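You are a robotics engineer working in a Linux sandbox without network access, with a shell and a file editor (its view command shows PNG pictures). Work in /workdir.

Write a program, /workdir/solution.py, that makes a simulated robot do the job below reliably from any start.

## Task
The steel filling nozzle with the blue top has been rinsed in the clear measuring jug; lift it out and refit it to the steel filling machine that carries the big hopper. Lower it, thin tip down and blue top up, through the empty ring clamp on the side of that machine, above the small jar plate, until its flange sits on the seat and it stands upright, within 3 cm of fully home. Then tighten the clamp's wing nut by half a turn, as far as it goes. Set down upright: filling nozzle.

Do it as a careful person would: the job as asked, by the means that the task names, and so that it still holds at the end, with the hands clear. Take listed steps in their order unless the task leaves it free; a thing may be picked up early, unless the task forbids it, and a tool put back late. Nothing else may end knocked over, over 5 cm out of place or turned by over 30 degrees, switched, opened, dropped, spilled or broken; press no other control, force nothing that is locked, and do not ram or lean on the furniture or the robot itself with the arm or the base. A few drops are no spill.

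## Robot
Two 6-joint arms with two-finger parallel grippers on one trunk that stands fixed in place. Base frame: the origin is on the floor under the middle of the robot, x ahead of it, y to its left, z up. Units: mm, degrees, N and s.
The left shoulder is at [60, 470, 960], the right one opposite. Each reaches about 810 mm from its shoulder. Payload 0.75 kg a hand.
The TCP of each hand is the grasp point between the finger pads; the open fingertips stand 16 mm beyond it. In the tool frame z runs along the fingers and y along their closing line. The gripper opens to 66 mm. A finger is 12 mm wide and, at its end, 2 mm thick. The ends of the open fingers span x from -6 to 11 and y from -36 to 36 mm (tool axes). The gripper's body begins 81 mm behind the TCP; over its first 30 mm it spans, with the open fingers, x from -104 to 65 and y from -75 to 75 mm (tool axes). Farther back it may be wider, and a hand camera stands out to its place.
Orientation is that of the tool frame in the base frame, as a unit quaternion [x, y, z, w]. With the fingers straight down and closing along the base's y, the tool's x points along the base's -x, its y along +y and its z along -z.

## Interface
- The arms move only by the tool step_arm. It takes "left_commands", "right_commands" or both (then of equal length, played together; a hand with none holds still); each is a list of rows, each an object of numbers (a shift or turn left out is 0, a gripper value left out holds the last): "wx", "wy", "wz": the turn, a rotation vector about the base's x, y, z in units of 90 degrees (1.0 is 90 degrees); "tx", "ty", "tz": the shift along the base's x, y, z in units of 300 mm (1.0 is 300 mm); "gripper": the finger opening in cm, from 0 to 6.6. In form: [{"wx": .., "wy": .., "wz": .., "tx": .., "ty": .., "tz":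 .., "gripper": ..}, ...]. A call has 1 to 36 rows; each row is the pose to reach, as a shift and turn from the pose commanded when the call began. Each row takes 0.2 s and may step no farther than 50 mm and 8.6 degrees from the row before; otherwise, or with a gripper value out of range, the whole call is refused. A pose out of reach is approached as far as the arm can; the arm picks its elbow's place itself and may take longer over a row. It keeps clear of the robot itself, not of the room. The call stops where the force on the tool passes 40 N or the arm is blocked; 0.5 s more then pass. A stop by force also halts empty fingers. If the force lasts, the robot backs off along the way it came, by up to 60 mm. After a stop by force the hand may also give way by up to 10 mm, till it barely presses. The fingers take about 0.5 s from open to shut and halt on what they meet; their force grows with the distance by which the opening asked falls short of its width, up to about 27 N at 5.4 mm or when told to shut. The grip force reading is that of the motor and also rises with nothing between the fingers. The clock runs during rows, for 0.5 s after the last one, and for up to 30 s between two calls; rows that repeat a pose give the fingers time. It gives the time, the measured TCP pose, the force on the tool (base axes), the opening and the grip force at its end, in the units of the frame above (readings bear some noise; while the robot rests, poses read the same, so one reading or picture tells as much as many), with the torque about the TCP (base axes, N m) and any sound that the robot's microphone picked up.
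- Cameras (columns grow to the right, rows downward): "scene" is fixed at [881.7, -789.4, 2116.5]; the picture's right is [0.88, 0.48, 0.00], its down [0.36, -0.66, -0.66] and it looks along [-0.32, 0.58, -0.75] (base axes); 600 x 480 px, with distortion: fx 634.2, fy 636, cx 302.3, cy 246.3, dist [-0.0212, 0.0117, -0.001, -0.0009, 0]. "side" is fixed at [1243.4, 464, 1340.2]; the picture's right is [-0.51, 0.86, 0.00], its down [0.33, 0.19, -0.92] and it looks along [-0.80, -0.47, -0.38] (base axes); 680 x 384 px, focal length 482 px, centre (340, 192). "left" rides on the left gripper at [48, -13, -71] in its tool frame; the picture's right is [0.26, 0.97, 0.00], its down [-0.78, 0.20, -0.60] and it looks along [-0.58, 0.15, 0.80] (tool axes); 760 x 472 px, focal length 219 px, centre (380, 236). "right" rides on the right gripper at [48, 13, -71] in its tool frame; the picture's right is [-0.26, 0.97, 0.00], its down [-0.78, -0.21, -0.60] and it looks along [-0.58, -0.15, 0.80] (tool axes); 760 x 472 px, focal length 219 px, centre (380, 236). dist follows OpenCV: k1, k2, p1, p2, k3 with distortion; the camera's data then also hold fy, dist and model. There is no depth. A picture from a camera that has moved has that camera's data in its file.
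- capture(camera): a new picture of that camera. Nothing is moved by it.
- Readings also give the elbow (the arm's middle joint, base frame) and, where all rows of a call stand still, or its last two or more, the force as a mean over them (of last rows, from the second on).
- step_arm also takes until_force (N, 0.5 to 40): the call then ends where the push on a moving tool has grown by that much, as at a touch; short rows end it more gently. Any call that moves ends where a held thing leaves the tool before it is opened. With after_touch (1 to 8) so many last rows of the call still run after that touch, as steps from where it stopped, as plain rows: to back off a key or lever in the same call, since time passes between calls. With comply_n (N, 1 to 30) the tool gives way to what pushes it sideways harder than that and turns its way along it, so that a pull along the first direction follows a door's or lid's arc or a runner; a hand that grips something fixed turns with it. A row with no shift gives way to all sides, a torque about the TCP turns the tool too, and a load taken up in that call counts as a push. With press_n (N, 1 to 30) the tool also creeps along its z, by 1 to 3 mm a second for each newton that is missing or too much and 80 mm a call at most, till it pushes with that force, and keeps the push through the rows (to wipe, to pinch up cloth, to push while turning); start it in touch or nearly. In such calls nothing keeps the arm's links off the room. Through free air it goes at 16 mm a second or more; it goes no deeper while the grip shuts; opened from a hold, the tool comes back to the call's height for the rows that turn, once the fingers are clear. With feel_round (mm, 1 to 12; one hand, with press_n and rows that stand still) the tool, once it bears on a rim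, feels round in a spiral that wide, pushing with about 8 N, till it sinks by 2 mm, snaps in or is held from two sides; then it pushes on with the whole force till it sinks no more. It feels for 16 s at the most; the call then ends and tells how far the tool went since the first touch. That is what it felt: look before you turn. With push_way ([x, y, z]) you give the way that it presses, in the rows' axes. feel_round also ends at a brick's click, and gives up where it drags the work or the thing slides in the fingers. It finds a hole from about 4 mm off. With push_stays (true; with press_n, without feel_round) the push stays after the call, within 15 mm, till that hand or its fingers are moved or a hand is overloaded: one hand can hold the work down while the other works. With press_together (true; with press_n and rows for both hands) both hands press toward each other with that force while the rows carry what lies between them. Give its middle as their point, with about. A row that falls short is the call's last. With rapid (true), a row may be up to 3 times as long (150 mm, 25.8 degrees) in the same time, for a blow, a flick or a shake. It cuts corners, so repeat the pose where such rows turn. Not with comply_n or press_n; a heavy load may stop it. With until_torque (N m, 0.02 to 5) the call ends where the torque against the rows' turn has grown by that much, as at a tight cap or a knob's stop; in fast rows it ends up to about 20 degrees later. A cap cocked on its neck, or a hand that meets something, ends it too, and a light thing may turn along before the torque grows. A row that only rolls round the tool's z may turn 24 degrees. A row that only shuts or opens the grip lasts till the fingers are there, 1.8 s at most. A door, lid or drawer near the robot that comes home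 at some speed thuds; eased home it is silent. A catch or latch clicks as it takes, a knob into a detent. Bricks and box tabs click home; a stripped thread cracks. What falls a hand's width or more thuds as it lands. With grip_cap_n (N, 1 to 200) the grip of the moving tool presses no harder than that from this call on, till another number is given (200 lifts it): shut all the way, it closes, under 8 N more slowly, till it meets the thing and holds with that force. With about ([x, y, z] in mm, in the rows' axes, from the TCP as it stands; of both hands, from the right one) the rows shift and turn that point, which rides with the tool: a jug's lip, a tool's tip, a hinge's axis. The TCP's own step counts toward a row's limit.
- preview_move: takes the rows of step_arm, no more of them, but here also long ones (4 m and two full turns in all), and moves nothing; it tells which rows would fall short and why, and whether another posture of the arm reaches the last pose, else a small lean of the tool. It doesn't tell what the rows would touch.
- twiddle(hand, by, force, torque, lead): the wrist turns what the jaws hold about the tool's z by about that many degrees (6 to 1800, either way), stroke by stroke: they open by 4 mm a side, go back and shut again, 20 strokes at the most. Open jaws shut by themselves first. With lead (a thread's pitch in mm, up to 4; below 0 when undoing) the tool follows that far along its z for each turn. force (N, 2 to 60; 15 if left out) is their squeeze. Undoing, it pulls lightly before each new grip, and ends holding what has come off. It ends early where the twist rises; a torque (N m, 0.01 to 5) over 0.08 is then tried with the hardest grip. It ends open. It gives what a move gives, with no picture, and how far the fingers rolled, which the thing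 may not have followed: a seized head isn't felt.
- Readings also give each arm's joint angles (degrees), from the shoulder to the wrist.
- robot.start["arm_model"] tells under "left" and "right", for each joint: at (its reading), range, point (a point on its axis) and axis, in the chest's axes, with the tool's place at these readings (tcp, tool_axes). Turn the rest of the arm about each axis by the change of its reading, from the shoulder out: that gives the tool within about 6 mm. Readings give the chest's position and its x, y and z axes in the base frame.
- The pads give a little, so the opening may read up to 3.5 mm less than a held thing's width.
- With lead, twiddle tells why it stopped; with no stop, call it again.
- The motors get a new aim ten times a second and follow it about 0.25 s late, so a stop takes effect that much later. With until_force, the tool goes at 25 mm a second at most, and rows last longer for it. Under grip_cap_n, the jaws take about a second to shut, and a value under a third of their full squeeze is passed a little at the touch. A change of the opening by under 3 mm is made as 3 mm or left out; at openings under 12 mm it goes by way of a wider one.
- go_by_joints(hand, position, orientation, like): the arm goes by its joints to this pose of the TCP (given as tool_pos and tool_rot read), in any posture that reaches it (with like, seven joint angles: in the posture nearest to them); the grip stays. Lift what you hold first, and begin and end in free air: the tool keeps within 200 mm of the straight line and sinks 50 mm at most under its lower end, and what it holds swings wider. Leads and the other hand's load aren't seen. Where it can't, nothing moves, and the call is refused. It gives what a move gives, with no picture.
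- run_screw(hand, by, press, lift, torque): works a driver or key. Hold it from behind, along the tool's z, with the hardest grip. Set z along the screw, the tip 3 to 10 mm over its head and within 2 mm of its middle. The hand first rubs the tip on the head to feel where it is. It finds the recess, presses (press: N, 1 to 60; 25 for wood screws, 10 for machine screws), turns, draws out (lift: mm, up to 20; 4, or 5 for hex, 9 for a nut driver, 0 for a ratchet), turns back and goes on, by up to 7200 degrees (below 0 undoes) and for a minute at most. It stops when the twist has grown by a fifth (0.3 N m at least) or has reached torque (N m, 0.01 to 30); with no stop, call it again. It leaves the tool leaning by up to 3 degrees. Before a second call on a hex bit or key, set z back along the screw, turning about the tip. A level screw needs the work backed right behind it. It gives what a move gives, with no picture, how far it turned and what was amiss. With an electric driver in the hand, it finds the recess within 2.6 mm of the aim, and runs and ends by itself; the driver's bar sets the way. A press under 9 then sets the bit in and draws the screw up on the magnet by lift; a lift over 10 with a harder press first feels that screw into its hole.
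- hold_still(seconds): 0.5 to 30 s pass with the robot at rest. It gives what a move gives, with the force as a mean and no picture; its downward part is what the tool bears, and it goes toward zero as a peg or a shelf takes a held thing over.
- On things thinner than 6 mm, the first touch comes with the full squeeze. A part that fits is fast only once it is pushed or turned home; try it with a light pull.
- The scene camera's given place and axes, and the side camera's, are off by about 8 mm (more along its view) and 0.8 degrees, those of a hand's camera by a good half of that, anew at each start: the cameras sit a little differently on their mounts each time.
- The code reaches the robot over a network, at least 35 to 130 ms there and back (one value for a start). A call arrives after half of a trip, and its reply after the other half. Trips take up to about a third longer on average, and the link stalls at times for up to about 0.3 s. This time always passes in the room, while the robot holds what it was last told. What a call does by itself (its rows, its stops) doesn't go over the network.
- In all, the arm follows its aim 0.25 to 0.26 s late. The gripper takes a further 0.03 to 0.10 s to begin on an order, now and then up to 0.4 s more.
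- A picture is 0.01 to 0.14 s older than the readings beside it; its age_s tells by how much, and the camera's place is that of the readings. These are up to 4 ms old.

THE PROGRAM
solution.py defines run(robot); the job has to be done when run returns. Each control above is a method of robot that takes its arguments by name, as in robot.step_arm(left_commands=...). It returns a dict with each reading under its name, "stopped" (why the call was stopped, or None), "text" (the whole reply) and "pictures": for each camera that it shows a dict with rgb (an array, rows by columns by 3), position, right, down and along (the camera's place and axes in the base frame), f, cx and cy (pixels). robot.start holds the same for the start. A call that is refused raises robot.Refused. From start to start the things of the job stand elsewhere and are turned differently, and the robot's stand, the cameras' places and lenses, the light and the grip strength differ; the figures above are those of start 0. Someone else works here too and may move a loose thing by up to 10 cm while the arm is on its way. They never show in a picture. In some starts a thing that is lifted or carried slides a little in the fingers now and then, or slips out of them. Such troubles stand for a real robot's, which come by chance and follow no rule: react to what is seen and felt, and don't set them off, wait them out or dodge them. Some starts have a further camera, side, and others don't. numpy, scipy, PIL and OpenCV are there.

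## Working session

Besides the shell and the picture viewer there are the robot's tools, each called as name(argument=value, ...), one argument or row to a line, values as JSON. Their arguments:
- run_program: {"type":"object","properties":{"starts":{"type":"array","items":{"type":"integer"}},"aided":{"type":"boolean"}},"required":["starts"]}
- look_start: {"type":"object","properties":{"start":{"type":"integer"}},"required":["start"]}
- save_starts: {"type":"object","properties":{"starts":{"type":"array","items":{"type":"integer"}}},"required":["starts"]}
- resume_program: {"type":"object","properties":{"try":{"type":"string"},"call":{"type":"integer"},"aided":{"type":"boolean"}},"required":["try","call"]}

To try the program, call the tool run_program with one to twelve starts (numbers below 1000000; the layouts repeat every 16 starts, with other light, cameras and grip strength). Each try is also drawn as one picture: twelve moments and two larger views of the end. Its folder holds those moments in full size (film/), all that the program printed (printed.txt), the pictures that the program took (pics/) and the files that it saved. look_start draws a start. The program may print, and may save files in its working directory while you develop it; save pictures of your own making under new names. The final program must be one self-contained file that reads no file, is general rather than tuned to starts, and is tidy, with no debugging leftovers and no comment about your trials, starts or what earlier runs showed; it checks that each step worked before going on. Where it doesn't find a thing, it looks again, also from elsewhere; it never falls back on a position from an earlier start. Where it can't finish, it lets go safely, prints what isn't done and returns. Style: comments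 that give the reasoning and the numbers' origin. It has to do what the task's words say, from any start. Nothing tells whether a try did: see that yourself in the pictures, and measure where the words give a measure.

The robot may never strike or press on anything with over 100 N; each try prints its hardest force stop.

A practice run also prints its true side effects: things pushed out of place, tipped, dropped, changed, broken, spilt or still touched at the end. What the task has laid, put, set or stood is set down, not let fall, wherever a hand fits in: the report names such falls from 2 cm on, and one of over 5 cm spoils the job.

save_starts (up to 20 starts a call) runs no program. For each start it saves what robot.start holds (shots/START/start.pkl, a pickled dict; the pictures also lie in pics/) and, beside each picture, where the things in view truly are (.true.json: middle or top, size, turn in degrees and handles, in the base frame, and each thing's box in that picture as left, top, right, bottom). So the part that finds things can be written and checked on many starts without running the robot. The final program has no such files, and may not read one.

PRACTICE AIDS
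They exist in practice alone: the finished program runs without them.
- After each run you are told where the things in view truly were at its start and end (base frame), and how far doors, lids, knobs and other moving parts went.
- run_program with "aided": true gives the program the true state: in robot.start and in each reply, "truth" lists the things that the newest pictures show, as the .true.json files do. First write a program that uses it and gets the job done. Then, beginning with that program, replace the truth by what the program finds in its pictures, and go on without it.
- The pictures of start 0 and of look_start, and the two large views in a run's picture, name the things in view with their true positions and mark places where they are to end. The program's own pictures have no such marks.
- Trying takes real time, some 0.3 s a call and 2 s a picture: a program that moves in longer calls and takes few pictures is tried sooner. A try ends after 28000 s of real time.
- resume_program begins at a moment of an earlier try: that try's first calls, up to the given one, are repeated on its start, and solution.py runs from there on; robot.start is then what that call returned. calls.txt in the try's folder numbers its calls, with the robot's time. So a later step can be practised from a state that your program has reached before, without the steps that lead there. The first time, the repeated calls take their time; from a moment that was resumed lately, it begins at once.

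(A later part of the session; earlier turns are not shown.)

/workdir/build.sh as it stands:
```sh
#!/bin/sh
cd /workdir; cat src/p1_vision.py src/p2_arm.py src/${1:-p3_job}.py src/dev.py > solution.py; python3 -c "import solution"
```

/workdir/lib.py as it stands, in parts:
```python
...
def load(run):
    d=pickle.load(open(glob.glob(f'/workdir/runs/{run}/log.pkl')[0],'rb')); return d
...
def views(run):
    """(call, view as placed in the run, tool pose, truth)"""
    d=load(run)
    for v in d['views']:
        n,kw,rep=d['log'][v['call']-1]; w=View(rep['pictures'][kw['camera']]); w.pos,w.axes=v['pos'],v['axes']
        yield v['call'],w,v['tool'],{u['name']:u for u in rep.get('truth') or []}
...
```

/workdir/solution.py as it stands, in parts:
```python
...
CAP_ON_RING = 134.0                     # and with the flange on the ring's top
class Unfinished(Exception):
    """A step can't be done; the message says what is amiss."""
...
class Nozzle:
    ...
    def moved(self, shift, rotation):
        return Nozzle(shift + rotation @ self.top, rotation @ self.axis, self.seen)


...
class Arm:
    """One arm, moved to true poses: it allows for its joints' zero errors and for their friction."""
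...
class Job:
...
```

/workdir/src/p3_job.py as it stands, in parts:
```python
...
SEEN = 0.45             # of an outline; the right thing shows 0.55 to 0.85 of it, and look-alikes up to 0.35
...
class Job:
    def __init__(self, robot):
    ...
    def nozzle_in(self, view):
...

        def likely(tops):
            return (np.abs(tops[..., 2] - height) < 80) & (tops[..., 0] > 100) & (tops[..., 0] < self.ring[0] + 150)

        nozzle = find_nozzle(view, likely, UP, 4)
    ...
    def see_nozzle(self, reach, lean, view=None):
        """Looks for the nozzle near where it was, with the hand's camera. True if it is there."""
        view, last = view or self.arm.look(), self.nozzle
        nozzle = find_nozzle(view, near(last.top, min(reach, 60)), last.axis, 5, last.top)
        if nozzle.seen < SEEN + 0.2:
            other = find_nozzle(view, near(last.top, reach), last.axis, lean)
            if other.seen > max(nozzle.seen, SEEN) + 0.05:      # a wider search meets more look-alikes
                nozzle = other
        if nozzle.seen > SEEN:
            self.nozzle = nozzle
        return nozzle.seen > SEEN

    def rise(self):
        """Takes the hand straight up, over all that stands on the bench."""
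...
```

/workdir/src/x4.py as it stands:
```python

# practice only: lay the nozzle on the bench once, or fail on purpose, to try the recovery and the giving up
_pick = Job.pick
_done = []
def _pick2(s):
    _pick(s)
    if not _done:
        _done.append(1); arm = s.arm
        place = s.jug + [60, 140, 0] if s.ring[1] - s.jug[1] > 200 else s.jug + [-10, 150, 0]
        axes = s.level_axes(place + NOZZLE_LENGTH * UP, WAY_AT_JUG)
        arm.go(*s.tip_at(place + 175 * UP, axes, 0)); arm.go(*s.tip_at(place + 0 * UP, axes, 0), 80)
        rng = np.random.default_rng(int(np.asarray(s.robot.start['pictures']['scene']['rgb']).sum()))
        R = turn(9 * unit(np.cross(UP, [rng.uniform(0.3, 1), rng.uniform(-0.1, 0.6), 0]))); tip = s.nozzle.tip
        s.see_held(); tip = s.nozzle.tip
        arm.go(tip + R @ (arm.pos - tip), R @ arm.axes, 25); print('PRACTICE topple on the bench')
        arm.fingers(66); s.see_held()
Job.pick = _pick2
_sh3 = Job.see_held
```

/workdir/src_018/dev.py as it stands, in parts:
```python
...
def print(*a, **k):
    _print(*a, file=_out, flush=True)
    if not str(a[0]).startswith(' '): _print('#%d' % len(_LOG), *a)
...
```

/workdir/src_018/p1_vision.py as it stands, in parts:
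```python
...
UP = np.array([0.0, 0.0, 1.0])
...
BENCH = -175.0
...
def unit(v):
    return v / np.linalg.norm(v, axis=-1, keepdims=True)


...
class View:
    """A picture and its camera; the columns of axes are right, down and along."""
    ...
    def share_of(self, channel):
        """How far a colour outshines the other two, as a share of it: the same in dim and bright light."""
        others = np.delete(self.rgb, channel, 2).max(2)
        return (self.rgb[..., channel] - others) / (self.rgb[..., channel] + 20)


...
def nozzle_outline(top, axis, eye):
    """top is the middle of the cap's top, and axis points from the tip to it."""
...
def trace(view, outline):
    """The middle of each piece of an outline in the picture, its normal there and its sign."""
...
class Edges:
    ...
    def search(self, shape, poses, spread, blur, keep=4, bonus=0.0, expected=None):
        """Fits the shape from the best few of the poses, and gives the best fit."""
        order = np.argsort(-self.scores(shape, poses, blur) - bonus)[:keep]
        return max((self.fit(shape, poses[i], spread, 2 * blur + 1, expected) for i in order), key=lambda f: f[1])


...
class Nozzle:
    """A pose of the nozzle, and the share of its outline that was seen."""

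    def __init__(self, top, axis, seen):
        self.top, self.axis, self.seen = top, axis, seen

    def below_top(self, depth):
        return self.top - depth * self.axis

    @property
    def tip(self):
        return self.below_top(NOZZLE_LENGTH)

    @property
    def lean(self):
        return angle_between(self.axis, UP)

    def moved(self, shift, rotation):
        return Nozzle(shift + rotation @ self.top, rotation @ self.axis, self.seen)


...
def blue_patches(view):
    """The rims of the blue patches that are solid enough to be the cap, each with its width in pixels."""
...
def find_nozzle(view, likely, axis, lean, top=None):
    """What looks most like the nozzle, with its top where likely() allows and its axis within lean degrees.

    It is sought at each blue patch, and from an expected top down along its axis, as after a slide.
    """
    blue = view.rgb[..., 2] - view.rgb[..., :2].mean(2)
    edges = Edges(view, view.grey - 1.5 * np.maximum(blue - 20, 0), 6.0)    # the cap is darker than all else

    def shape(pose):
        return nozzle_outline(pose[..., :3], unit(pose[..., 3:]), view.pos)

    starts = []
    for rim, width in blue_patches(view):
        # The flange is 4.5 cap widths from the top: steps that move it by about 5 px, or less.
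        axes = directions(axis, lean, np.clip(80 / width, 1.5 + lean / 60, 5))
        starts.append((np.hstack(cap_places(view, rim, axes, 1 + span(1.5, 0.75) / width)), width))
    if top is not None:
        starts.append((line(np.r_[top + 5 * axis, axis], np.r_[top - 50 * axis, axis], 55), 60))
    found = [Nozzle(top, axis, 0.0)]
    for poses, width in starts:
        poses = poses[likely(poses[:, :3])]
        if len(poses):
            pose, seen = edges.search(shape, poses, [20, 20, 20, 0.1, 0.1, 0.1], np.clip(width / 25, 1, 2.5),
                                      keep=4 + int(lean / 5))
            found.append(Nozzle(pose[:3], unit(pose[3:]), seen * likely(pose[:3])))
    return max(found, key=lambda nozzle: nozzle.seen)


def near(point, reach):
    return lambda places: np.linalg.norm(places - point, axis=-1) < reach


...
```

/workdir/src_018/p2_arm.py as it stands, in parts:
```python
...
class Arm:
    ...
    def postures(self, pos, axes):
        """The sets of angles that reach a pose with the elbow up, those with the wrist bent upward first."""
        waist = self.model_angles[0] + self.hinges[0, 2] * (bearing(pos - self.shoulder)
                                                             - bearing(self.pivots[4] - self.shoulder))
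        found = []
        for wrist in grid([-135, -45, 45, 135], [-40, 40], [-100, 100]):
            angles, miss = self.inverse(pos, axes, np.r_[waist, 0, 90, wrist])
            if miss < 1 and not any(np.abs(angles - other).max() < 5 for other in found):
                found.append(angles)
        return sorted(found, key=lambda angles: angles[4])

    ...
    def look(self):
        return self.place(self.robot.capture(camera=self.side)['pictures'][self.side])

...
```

View /workdir/v/a.png

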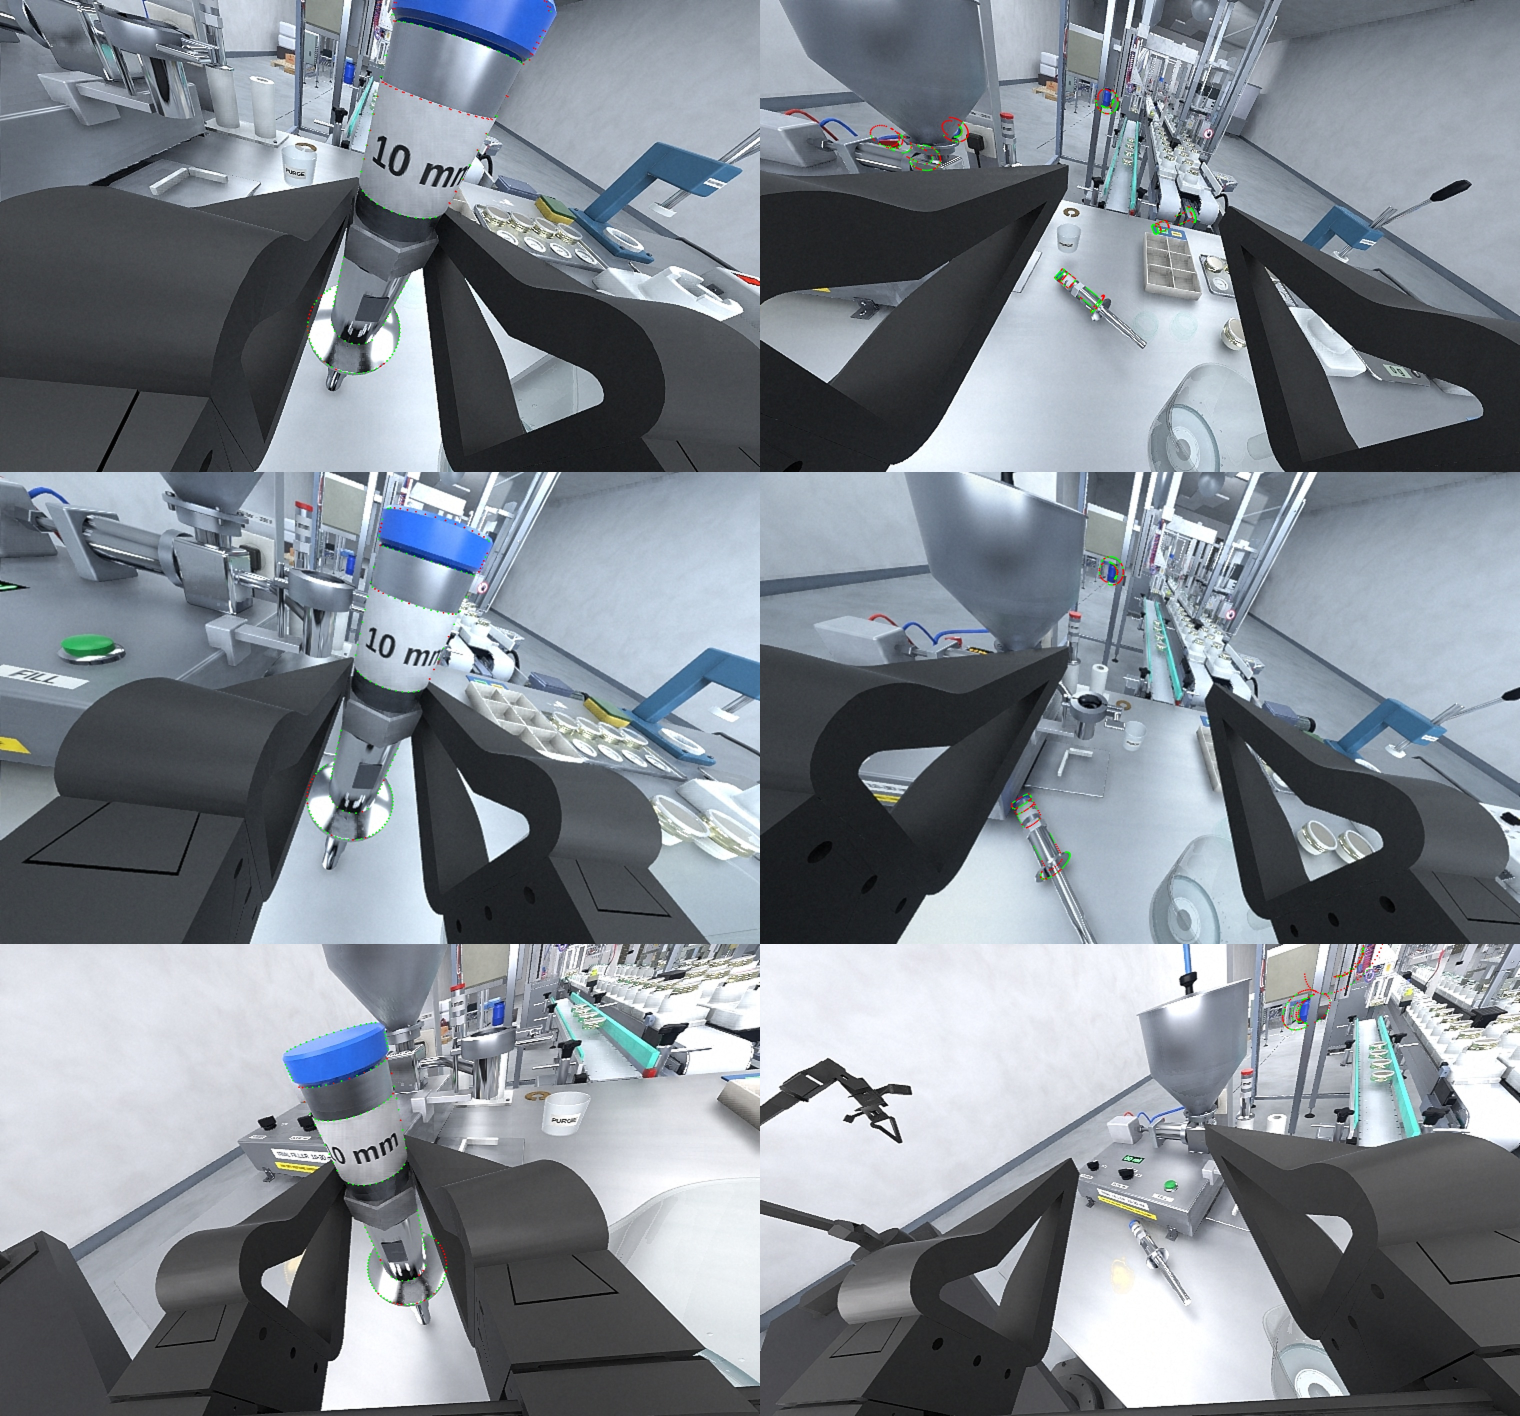

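```bash
cd /workdir && cat lib.py | head -60 && python3 - <<'E'
p='src/p1_vision.py'; s=open(p).read()
s=s.replace('''    """What looks most like the nozzle, with its top where likely() allows and its axis within lean degrees.
''','''    """What looks most like the nozzle, in a pose that likely() allows and with its axis within lean degrees.
''')
s=s.replace('''        poses = poses[likely(poses[:, :3])]
        if len(poses):
            pose, seen = edges.search(shape, poses, [20, 20, 20, 0.1, 0.1, 0.1], np.clip(width / 25, 1, 2.5),
                                      keep=4 + int(lean / 5))
            found.append(Nozzle(pose[:3], unit(pose[3:]), seen * likely(pose[:3])))
    return max(found, key=lambda nozzle: nozzle.seen)


def near(point, reach):
    return lambda places: np.linalg.norm(places - point, axis=-1) < reach
''','''        poses = poses[likely(Nozzle(poses[:, :3], poses[:, 3:]))]
        if len(poses):
            pose, seen = edges.search(shape, poses, [20, 20, 20, 0.1, 0.1, 0.1], np.clip(width / 25, 1, 2.5),
                                      keep=4 + int(lean / 5))
            found.append(Nozzle(pose[:3], unit(pose[3:]), seen))
    return max(filter(likely, found), key=lambda nozzle: nozzle.seen, default=Nozzle(top, axis))


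def near(point, reach):
    return lambda nozzle: np.linalg.norm(nozzle.top - point, axis=-1) < reach
''')
s=s.replace("    found = [Nozzle(top, axis, 0.0)]\n","    found = []\n")
s=s.replace("def __init__(self, top, axis, seen):","def __init__(self, top, axis, seen=0.0):")
s=s.replace('"""A pose of the nozzle, and the share of its outline that was seen."""','"""A pose of the nozzle, or an array of poses, and the share of its outline that was seen."""')
open(p,'w').write(s)
p='src/p3_job.py'; s=open(p).read()
s=s.replace('''        def likely(tops):
            return (np.abs(tops[..., 2] - height) < 80) & (tops[..., 0] > 100) & (tops[..., 0] < self.ring[0] + 150)
''','''        def likely(nozzle):
            ahead, up = nozzle.top[..., 0], nozzle.top[..., 2]
            return (np.abs(up - height) < 80) & (ahead > 100) & (ahead < self.ring[0] + 150)
''')
s=s.replace('''        view, last = view or self.arm.look(), self.nozzle
        nozzle = find_nozzle(view, near(last.top, min(reach, 60)), last.axis, 5, last.top)
        if nozzle.seen < SEEN + 0.2:
            other = find_nozzle(view, near(last.top, reach), last.axis, lean)
''','''        view, last = view or self.arm.look(), self.nozzle

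        def likely(nozzle):     # let go, it rests with its tip on the bench or just over it, or else in the ring
            tip = nozzle.tip - self.ring
            rests = (np.abs(tip[..., 2] - BENCH - 15) < 45) | (np.linalg.norm(tip[..., :2], axis=-1) < 40)
            return near(last.top, reach)(nozzle) & (rests | bool(self.held))

        nozzle = find_nozzle(view, near(last.top, min(reach, 60)), last.axis, 5, last.top)
        if nozzle.seen < SEEN + 0.2:
            other = find_nozzle(view, likely, last.axis, lean)
''')
open(p,'w').write(s)
E
./build.sh
cat > t37.py <<'E'
import sys, pickle, time, numpy as np, cv2
exec(open('src/p1_vision.py').read())
np.set_printoptions(precision=2, suppress=True)
ims=[]
for run in sys.argv[1:]:
    run,call=run.split(':') if ':' in run else (run,None)
    d=pickle.load(open(f'runs/{run}/log.pkl','rb')); v=d['views'][-1] if call is None else [v for v in d['views'] if v['call']==int(call)][0]
    name,kw,r=d['log'][v['call']-1]; view=View(r['pictures'][kw['camera']]); view.pos,view.axes=v['pos'],v['axes']
    print(run,[ (t['centre'],t.get('tilt')) for t in r['truth'] if t['name']=='wide filling nozzle'])
    print([(rim.mean(0).round(), round(w)) for rim,w in blue_patches(view)])
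    t=time.time()
    n=find_nozzle(view, lambda n:(np.abs(n.tip[...,2]-863)<45)&(np.linalg.norm(n.top-v['tool'][0],axis=-1)<600), UP, 110)
    print('  ', n.top, n.axis, n.seen, None if n.top is None else n.below_top(116), '%.1f s'%(time.time()-t))
    im=cv2.resize(view.rgb[...,::-1].astype(np.uint8),None,fx=4,fy=4,interpolation=cv2.INTER_CUBIC)
    c=np.array([380,300])
    if n.top is not None:
        px=trace(view,nozzle_outline(n.top,n.axis,view.pos))[0]; c=px.mean(0)
        for p in px: cv2.circle(im,tuple(((p+.5)*4).astype(int).tolist()),1,(0,0,255),-1)
    x,y=np.clip((c*4-250).astype(int),0,[760*4-500,472*4-500]); ims.append(im[y:y+500,x:x+500])
cv2.imwrite('v/a.png',np.hstack(ims))
E
python3 t37.py 020_start7 020_start1 020_start14
```

```text
"""offline replay helpers (dev only)"""
import pickle, glob, sys, time, numpy as np, cv2
exec(''.join(open(f'/workdir/src/{n}.py').read() for n in ('p1_vision','p2_arm','p3_job')))
np.set_printoptions(precision=1, suppress=True, linewidth=200)
class Fake: pass
def load(run):
    d=pickle.load(open(glob.glob(f'/workdir/runs/{run}/log.pkl')[0],'rb')); return d
def replay(run, side=None):
    """yields (call, arm, picture, truth) for each hand capture, with the arm's readings noted; caller does arm.place"""
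    d=load(run); r=Fake(); r.start=d['start']
    side=side or [kw['camera'] for n,kw,_ in d['log'] if n=='capture' and kw['camera'] in('left','right')][-1]
    a=Arm(r,side,np.eye(3))
    for i,(n,kw,rep) in enumerate(d['log']):
        if n=='capture':
            if kw['camera']==side: yield i+1,a,rep['pictures'][side],{u['name']:u for u in rep.get('truth') or []}
        elif side+'_tool_pos' in rep: a.note(rep)
def views(run):
    """(call, view as placed in the run, tool pose, truth)"""
    d=load(run)
    for v in d['views']:
        n,kw,rep=d['log'][v['call']-1]; w=View(rep['pictures'][kw['camera']]); w.pos,w.axes=v['pos'],v['axes']
        yield v['call'],w,v['tool'],{u['name']:u for u in rep.get('truth') or []}
def draw(view, outlines, k=2, box=None):
    im=cv2.resize(view.rgb[...,::-1].astype(np.uint8),None,fx=k,fy=k,interpolation=cv2.INTER_CUBIC)
    for o,col in zip(outlines,[(0,255,0),(0,0,255),(255,0,255),(0,255,255)]):
        for p in trace(view,o)[0]:
            if np.abs(p).max()<2000: cv2.circle(im,tuple(np.round(((p+.5)*k-.5)*16).astype(int).tolist()),14,col,-1,cv2.LINE_AA,4)
    return im if box is None else im[box[1]*k:box[3]*k,box[0]*k:box[2]*k]
020_start7 [([671.0, 105.0, 872.0], 95)]
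[(array([347.,  97.]), 20), (array([198., 132.]), 10), (array([127., 137.]), 24), (array([394., 229.]), 6), (array([300., 275.]), 13)]
   [745.21 201.28 865.56] [ 0.62  0.78 -0.1 ] 0.7793319129482629 [673.52 110.82 877.13] 0.6 s
020_start1 [([520.0, 173.0, 872.0], 95)]
[(array([351., 100.]), 23), (array([259., 328.]), 21)]
   [635.36 262.06 819.47] [-0.94  0.09 -0.32] 0.34298599980132316 [744.8  251.49 856.46] 0.2 s
020_start14 [([441.0, -344.0, 872.0], 95)]
[(array([599.,  23.]), 5), (array([544.,  67.]), 24)]
   None [0. 0. 1.] 0.0 None 0.0 s
```

View /workdir/v/a.png

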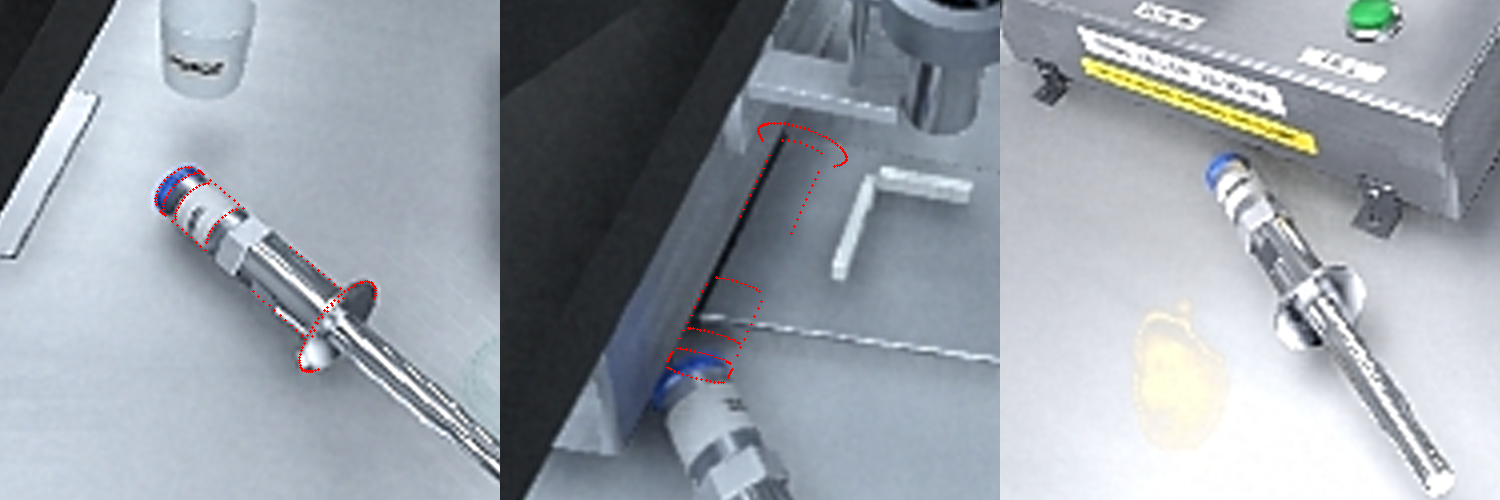

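```bash
cd /workdir && python3 - <<'E'
from lib import *
call,view,tool,truth=list(views('020_start14'))[-1]
s=cv2.GaussianBlur(view.share_of(2),(0,0),0.6)
np.set_printoptions(precision=2)
print(s[272:290,368:386]); print(view.rgb[279,375], view.rgb[280,374])
E
```

```text
[[ 0.01  0.02  0.03  0.03  0.02  0.03  0.04  0.05  0.05  0.04  0.04  0.03  0.   -0.06 -0.14 -0.24 -0.38 -0.49]
 [ 0.02  0.02  0.02  0.02  0.02  0.03  0.03  0.04  0.04  0.04  0.04  0.04  0.04  0.04  0.03 -0.01 -0.07 -0.15]
 [ 0.02  0.02  0.02  0.03  0.05  0.06  0.08  0.08  0.06  0.04  0.04  0.03  0.02  0.04  0.05  0.04  0.03  0.02]
 [ 0.02  0.02  0.04  0.09  0.13  0.17  0.18  0.17  0.13  0.08  0.05  0.03  0.02  0.02  0.02  0.03  0.03  0.04]
 [ 0.02  0.04  0.09  0.17  0.25  0.29  0.3   0.27  0.2   0.12  0.08  0.05  0.02  0.01  0.    0.    0.01  0.02]
 [ 0.04  0.09  0.17  0.26  0.32  0.32  0.29  0.19  0.1   0.05  0.05  0.05  0.03  0.01 -0.   -0.01 -0.    0.  ]
 [ 0.07  0.15  0.25  0.32  0.31  0.25  0.16  0.05 -0.03 -0.05 -0.03  0.02  0.02  0.01 -0.   -0.01 -0.01 -0.  ]
 [ 0.09  0.19  0.29  0.29  0.25  0.17  0.07 -0.01 -0.07 -0.07 -0.05 -0.01  0.01  0.01  0.   -0.01 -0.01 -0.01]
 [ 0.11  0.22  0.27  0.24  0.18  0.1   0.04 -0.01 -0.03 -0.03 -0.02 -0.01  0.    0.01  0.   -0.   -0.01 -0.01]
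 [ 0.13  0.24  0.26  0.21  0.13  0.05  0.01  0.   -0.    0.    0.   -0.    0.    0.    0.    0.01  0.   -0.  ]
 [ 0.12  0.23  0.27  0.2   0.08  0.02  0.    0.    0.01  0.01  0.02  0.01  0.01  0.01  0.01  0.01  0.01  0.01]
 [ 0.1   0.19  0.25  0.17  0.04  0.    0.    0.    0.01  0.02  0.02  0.01  0.01  0.01  0.01  0.01  0.01  0.01]
 [ 0.07  0.13  0.18  0.13  0.02  0.    0.    0.01  0.01  0.01  0.01  0.01  0.01  0.01  0.01  0.01  0.01  0.01]
 [ 0.04  0.08  0.11  0.08  0.02  0.    0.01  0.    0.    0.    0.    0.02  0.02  0.01  0.01  0.01  0.02  0.02]
 [ 0.03  0.04  0.06  0.05  0.01  0.    0.01  0.    0.    0.    0.01  0.03  0.03  0.02  0.01  0.01  0.02  0.03]
 [ 0.03  0.03  0.03  0.03  0.01  0.01  0.    0.    0.    0.02  0.03  0.04  0.04  0.03  0.02  0.01  0.03  0.04]
 [ 0.02  0.02  0.03  0.03  0.02  0.02  0.    0.    0.01  0.03  0.04  0.04  0.04  0.03  0.03  0.02  0.03  0.04]
 [ 0.02  0.02  0.02  0.02  0.02  0.01  0.    0.    0.03  0.05  0.05  0.04  0.04  0.04  0.04  0.03  0.03  0.04]]
[169. 167. 163.] [169. 170. 177.]
```

```bash
cd /workdir && ./build.sh && cat src/x4.py >> solution.py && python3 -c "import solution"
```

```text
(no output)
```

run_program(
  starts=[7,1,14],
  aided=true,
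)

```text
start 7: the program ran to its end; ended at 68 s after 45 calls; force stops 0; side effects: nozzle wide tipped; nozzle wide was dropped, not set down; picture: runs/021_start7/film.png
truly, at the start (base frame, mm): wide filling nozzle middle [475.0, -47.0, 968.0], turned -90.0 degrees; nozzle holder top [750.0, 320.0, 918.0], turned -90.0 degrees; clamp wing nut middle [724.0, 272.0, 1023.0], turned to 180.0 degrees (shut 0.0, open 180.0); lotion jug middle [475.0, -62.0, 920.0], turned -90.0 degrees
truly, at the end (base frame, mm): wide filling nozzle middle [697.0, 126.0, 872.0], turned 146.0 degrees; nozzle holder top [750.0, 320.0, 918.0], turned -90.0 degrees; clamp wing nut middle [724.0, 272.0, 1023.0], turned to 180.0 degrees (shut 0.0, open 180.0); lotion jug middle [475.0, -62.0, 920.0], turned -90.0 degrees; nozzle clamp middle [733.0, 310.0, 1024.0], turned to 0.0 degrees (shut 0.0, open 40.0); open cream jar middle [647.0, 8.0, 868.0], turned -41.0 degrees
truly, parts that move: clamp wing nut turns from 0 (shut) to 180 (open) degrees: 180 at the start, 180 to 180 on the way, 180 at the end; nozzle clamp turns from 0 (shut) to 40 (open) degrees: 0 at the start, 0 to 0 on the way, 0 at the end; rear clamp half turns from 0 (shut) to 40 (open) degrees: 0 at the start, 0 to 0 on the way, 0 at the end; fill button slides from 0 (shut) to 3 (open) mm: -0 at the start, -0 to -0 on the way, -0 at the end; dose dial turns from 0 (shut) to 120 (open) degrees: 120 at the start, 120 to 120 on the way, 120 at the end; seals drawer slides from 0 (shut) to 340 (open) mm: 0 at the start, 0 to 0 on the way, 0 at the end
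#33 PRACTICE topple on the bench
#35 The nozzle slipped out of the fingers; looking for it.
#41 nozzle moved [ 198.7  108.3 -226.7] lean 94
#45 Not done: the nozzle is not refitted and the wing nut is not tightened (the fallen nozzle can't be reached).
#45 calls 45 real 56 s

start 1: the program ran to its end; ended at 61 s after 42 calls; force stops 0; side effects: nozzle wide tipped; picture: runs/021_start1/film.png
truly, at the start (base frame, mm): wide filling nozzle middle [469.0, -30.0, 968.0], turned -90.0 degrees; nozzle holder top [700.0, 170.0, 918.0], turned -90.0 degrees; clamp wing nut middle [674.0, 122.0, 1023.0], turned to 180.0 degrees (shut 0.0, open 180.0); lotion jug middle [469.0, -45.0, 920.0], turned -90.0 degrees; jar cap middle [595.0, -425.0, 886.0], turned -50.0 degrees; nozzle clamp middle [683.0, 160.0, 1024.0], turned to 0.0 degrees (shut 0.0, open 40.0); fill button middle [625.0, 330.0, 951.0], slid to -0.0 (shut 0.0, open 3.0); filled cream jar middle [595.0, -425.0, 868.0], turned -50.0 degrees; jar cap middle [605.0, -340.0, 886.0], turned -90.0 degrees; rear clamp half middle [717.0, 160.0, 1024.0], turned to 0.0 degrees (shut 0.0, open 40.0); jar puck middle [630.0, -575.0, 892.0], turned -87.0 degrees; filled cream jar middle [605.0, -340.0, 868.0], turned -90.0 degrees
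truly, at the end (base frame, mm): wide filling nozzle middle [764.0, -84.0, 872.0], turned 173.0 degrees; nozzle holder top [700.0, 170.0, 918.0], turned -90.0 degrees; clamp wing nut middle [674.0, 122.0, 1023.0], turned to 180.0 degrees (shut 0.0, open 180.0); nozzle clamp middle [683.0, 160.0, 1024.0], turned to 0.0 degrees (shut 0.0, open 40.0); lotion jug middle [469.0, -45.0, 920.0], turned -90.0 degrees; rear clamp half middle [717.0, 160.0, 1024.0], turned to 0.0 degrees (shut 0.0, open 40.0); jar cap middle [595.0, -425.0, 886.0], turned -50.0 degrees; fill button middle [625.0, 330.0, 951.0], slid to -0.0 (shut 0.0, open 3.0); filled cream jar middle [595.0, -425.0, 868.0], turned -50.0 degrees; jar cap middle [605.0, -340.0, 886.0], turned -90.0 degrees; jar puck middle [630.0, -575.0, 892.0], turned -87.0 degrees; filled cream jar middle [605.0, -340.0, 868.0], turned -90.0 degrees
truly, parts that move: clamp wing nut turns from 0 (shut) to 180 (open) degrees: 180 at the start, 180 to 180 on the way, 180 at the end; nozzle clamp turns from 0 (shut) to 40 (open) degrees: 0 at the start, 0 to 0 on the way, 0 at the end; fill button slides from 0 (shut) to 3 (open) mm: -0 at the start, -0 to -0 on the way, -0 at the end; rear clamp half turns from 0 (shut) to 40 (open) degrees: 0 at the start, 0 to 0 on the way, 0 at the end; dose dial turns from 0 (shut) to 120 (open) degrees: 120 at the start, 120 to 120 on the way, 120 at the end; filler piston slides from 0 (shut) to 40 (open) mm: -0 at the start, -0 to -0 on the way, -0 at the end; seals drawer slides from 0 (shut) to 340 (open) mm: 0 at the start, 0 to 0 on the way, 0 at the end
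#30 PRACTICE topple on the bench
#32 The nozzle slipped out of the fingers; looking for it.
#38 nozzle moved [ 256.  -116.  -221.2] lean 98
#42 Not done: the nozzle is not refitted and the wing nut is not tightened (the fallen nozzle can't be reached).
#42 calls 42 real 51 s

start 14: the program ran to its end; ended at 63 s after 43 calls; force stops 0; side effects: nozzle wide tipped; nozzle wide was dropped, not set down; picture: runs/021_start14/film.png
truly, at the start (base frame, mm): wide filling nozzle middle [375.0, -622.0, 968.0], turned -90.0 degrees; nozzle holder top [650.0, -480.0, 918.0], turned -90.0 degrees; clamp wing nut middle [624.0, -528.0, 1023.0], turned to 180.0 degrees (shut 0.0, open 180.0); lotion jug middle [375.0, -637.0, 920.0], turned -90.0 degrees; nozzle clamp middle [633.0, -490.0, 1024.0], turned to 0.0 degrees (shut 0.0, open 40.0); fill button middle [575.0, -320.0, 951.0], slid to -0.0 (shut 0.0, open 3.0); rear clamp half middle [667.0, -490.0, 1024.0], turned to 0.0 degrees (shut 0.0, open 40.0); dose dial middle [575.0, -190.0, 955.0], turned to 120.0 degrees (shut 0.0, open 120.0)
truly, at the end (base frame, mm): wide filling nozzle middle [436.0, -367.0, 872.0], turned -30.0 degrees; nozzle holder top [650.0, -480.0, 918.0], turned -90.0 degrees; clamp wing nut middle [624.0, -528.0, 1023.0], turned to 180.0 degrees (shut 0.0, open 180.0); fill button middle [575.0, -320.0, 951.0], slid to -0.0 (shut 0.0, open 3.0); nozzle clamp middle [633.0, -490.0, 1024.0], turned to 0.0 degrees (shut 0.0, open 40.0); dose dial middle [575.0, -190.0, 955.0], turned to 120.0 degrees (shut 0.0, open 120.0); rear clamp half middle [667.0, -490.0, 1024.0], turned to 0.0 degrees (shut 0.0, open 40.0); lotion jug middle [375.0, -637.0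, 920.0], turned -90.0 degrees; hopper lid middle [750.0, -325.0, 1282.0], turned -90.0 degrees
truly, parts that move: clamp wing nut turns from 0 (shut) to 180 (open) degrees: 180 at the start, 180 to 180 on the way, 180 at the end; nozzle clamp turns from 0 (shut) to 40 (open) degrees: 0 at the start, 0 to 0 on the way, 0 at the end; fill button slides from 0 (shut) to 3 (open) mm: -0 at the start, -0 to -0 on the way, -0 at the end; rear clamp half turns from 0 (shut) to 40 (open) degrees: 0 at the start, 0 to 0 on the way, 0 at the end; dose dial turns from 0 (shut) to 120 (open) degrees: 120 at the start, 120 to 120 on the way, 120 at the end; filler power switch turns from 0 (shut) to 90 (open) degrees: 90 at the start, 90 to 90 on the way, 90 at the end
#30 PRACTICE topple on the bench
#32 The nozzle slipped out of the fingers; looking for it.
#38 nozzle not seen
#40 nozzle moved [ 130.1  189.4 -275.4] lean 102
#42 While letting go: a pose is out of the arm's reach.
#43 Not done: the nozzle is not refitted and the wing nut is not tightened (the fallen nozzle can't be reached).
#43 calls 43 real 52 s
```

```bash
cd /workdir
cat > src/x5.py <<'E'

# practice only: fail on purpose at one stage, or blind the first views, to try the giving up and the other views
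_go = Arm.go; _JOB = []
_ji = Job.__init__
def _ji2(s, robot):
    _ji(s, robot); _JOB.append(s)
Job.__init__ = _ji2
_st = dict(mode=None, done=False, n=0)
_fm = find_machine
def find_machine(view, room):
    r = _fm(view, room); _st['n'] += 1; print('machine', _st['n'], r[0], '%.2f' % r[1])
    if _st['mode'] is None:
        _st['mode'] = {320: 'high', 170: 'inseat', 370: 'injug', -80: 'blind', 120: 'blind', 220: 'seated', -480: 'nut'}[min((320, 170, 370, -80, 120, 220, -480), key=lambda y: abs(y - r[0][1]))]
        print('PRACTICE', _st['mode'])
    if _st['mode'] == 'blind' and not hasattr(view, 'call'): return r[0], 0.0
    return r
_ni = Job.nozzle_in
def _ni2(s, view):
    n = _ni(s, view) if _st['mode'] != 'blind' or hasattr(view, 'call') else None
    print('nozzle_in', n and n.top); return n
Job.nozzle_in = _ni2
def _go2(s, pos, *a, **k):
    _go(s, pos, *a, **k); j = _JOB[0]; m = _st['mode']
    if _st['done']: return
    tip = j.held.moved(s.pos, s.axes).tip if j.held else None
    if (m == 'high' and j.held and np.linalg.norm(tip - j.ring - 5 * UP) < 9 or m == 'inseat' and j.held and np.linalg.norm(tip - j.ring + 50 * UP) < 9
            or m == 'injug' and j.held and tip[2] > j.jug[2] + 55 or m == 'nut' and 3 < s.opening < 14):
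        _st['done'] = True; raise Unfinished('PRACTICE failure')
Arm.go = _go2
_fn2 = find_nozzle; _k = []
def find_nozzle(view, likely, axis, lean, top=None):
    n = _fn2(view, likely, axis, lean, top)
    if _st['mode'] == 'seated' and top is not None and _JOB[0].held is None and np.allclose(top, _JOB[0].ring + CAP_ON_RING * UP):
        _k.append(1); print('seated view', len(_k), n.top, '%.2f' % n.seen)
        if len(_k) % 3: n.seen = 0
    return n
E
./build.sh && cat src/x5.py >> solution.py && python3 -c "import solution"
```

```text
(no output)
```

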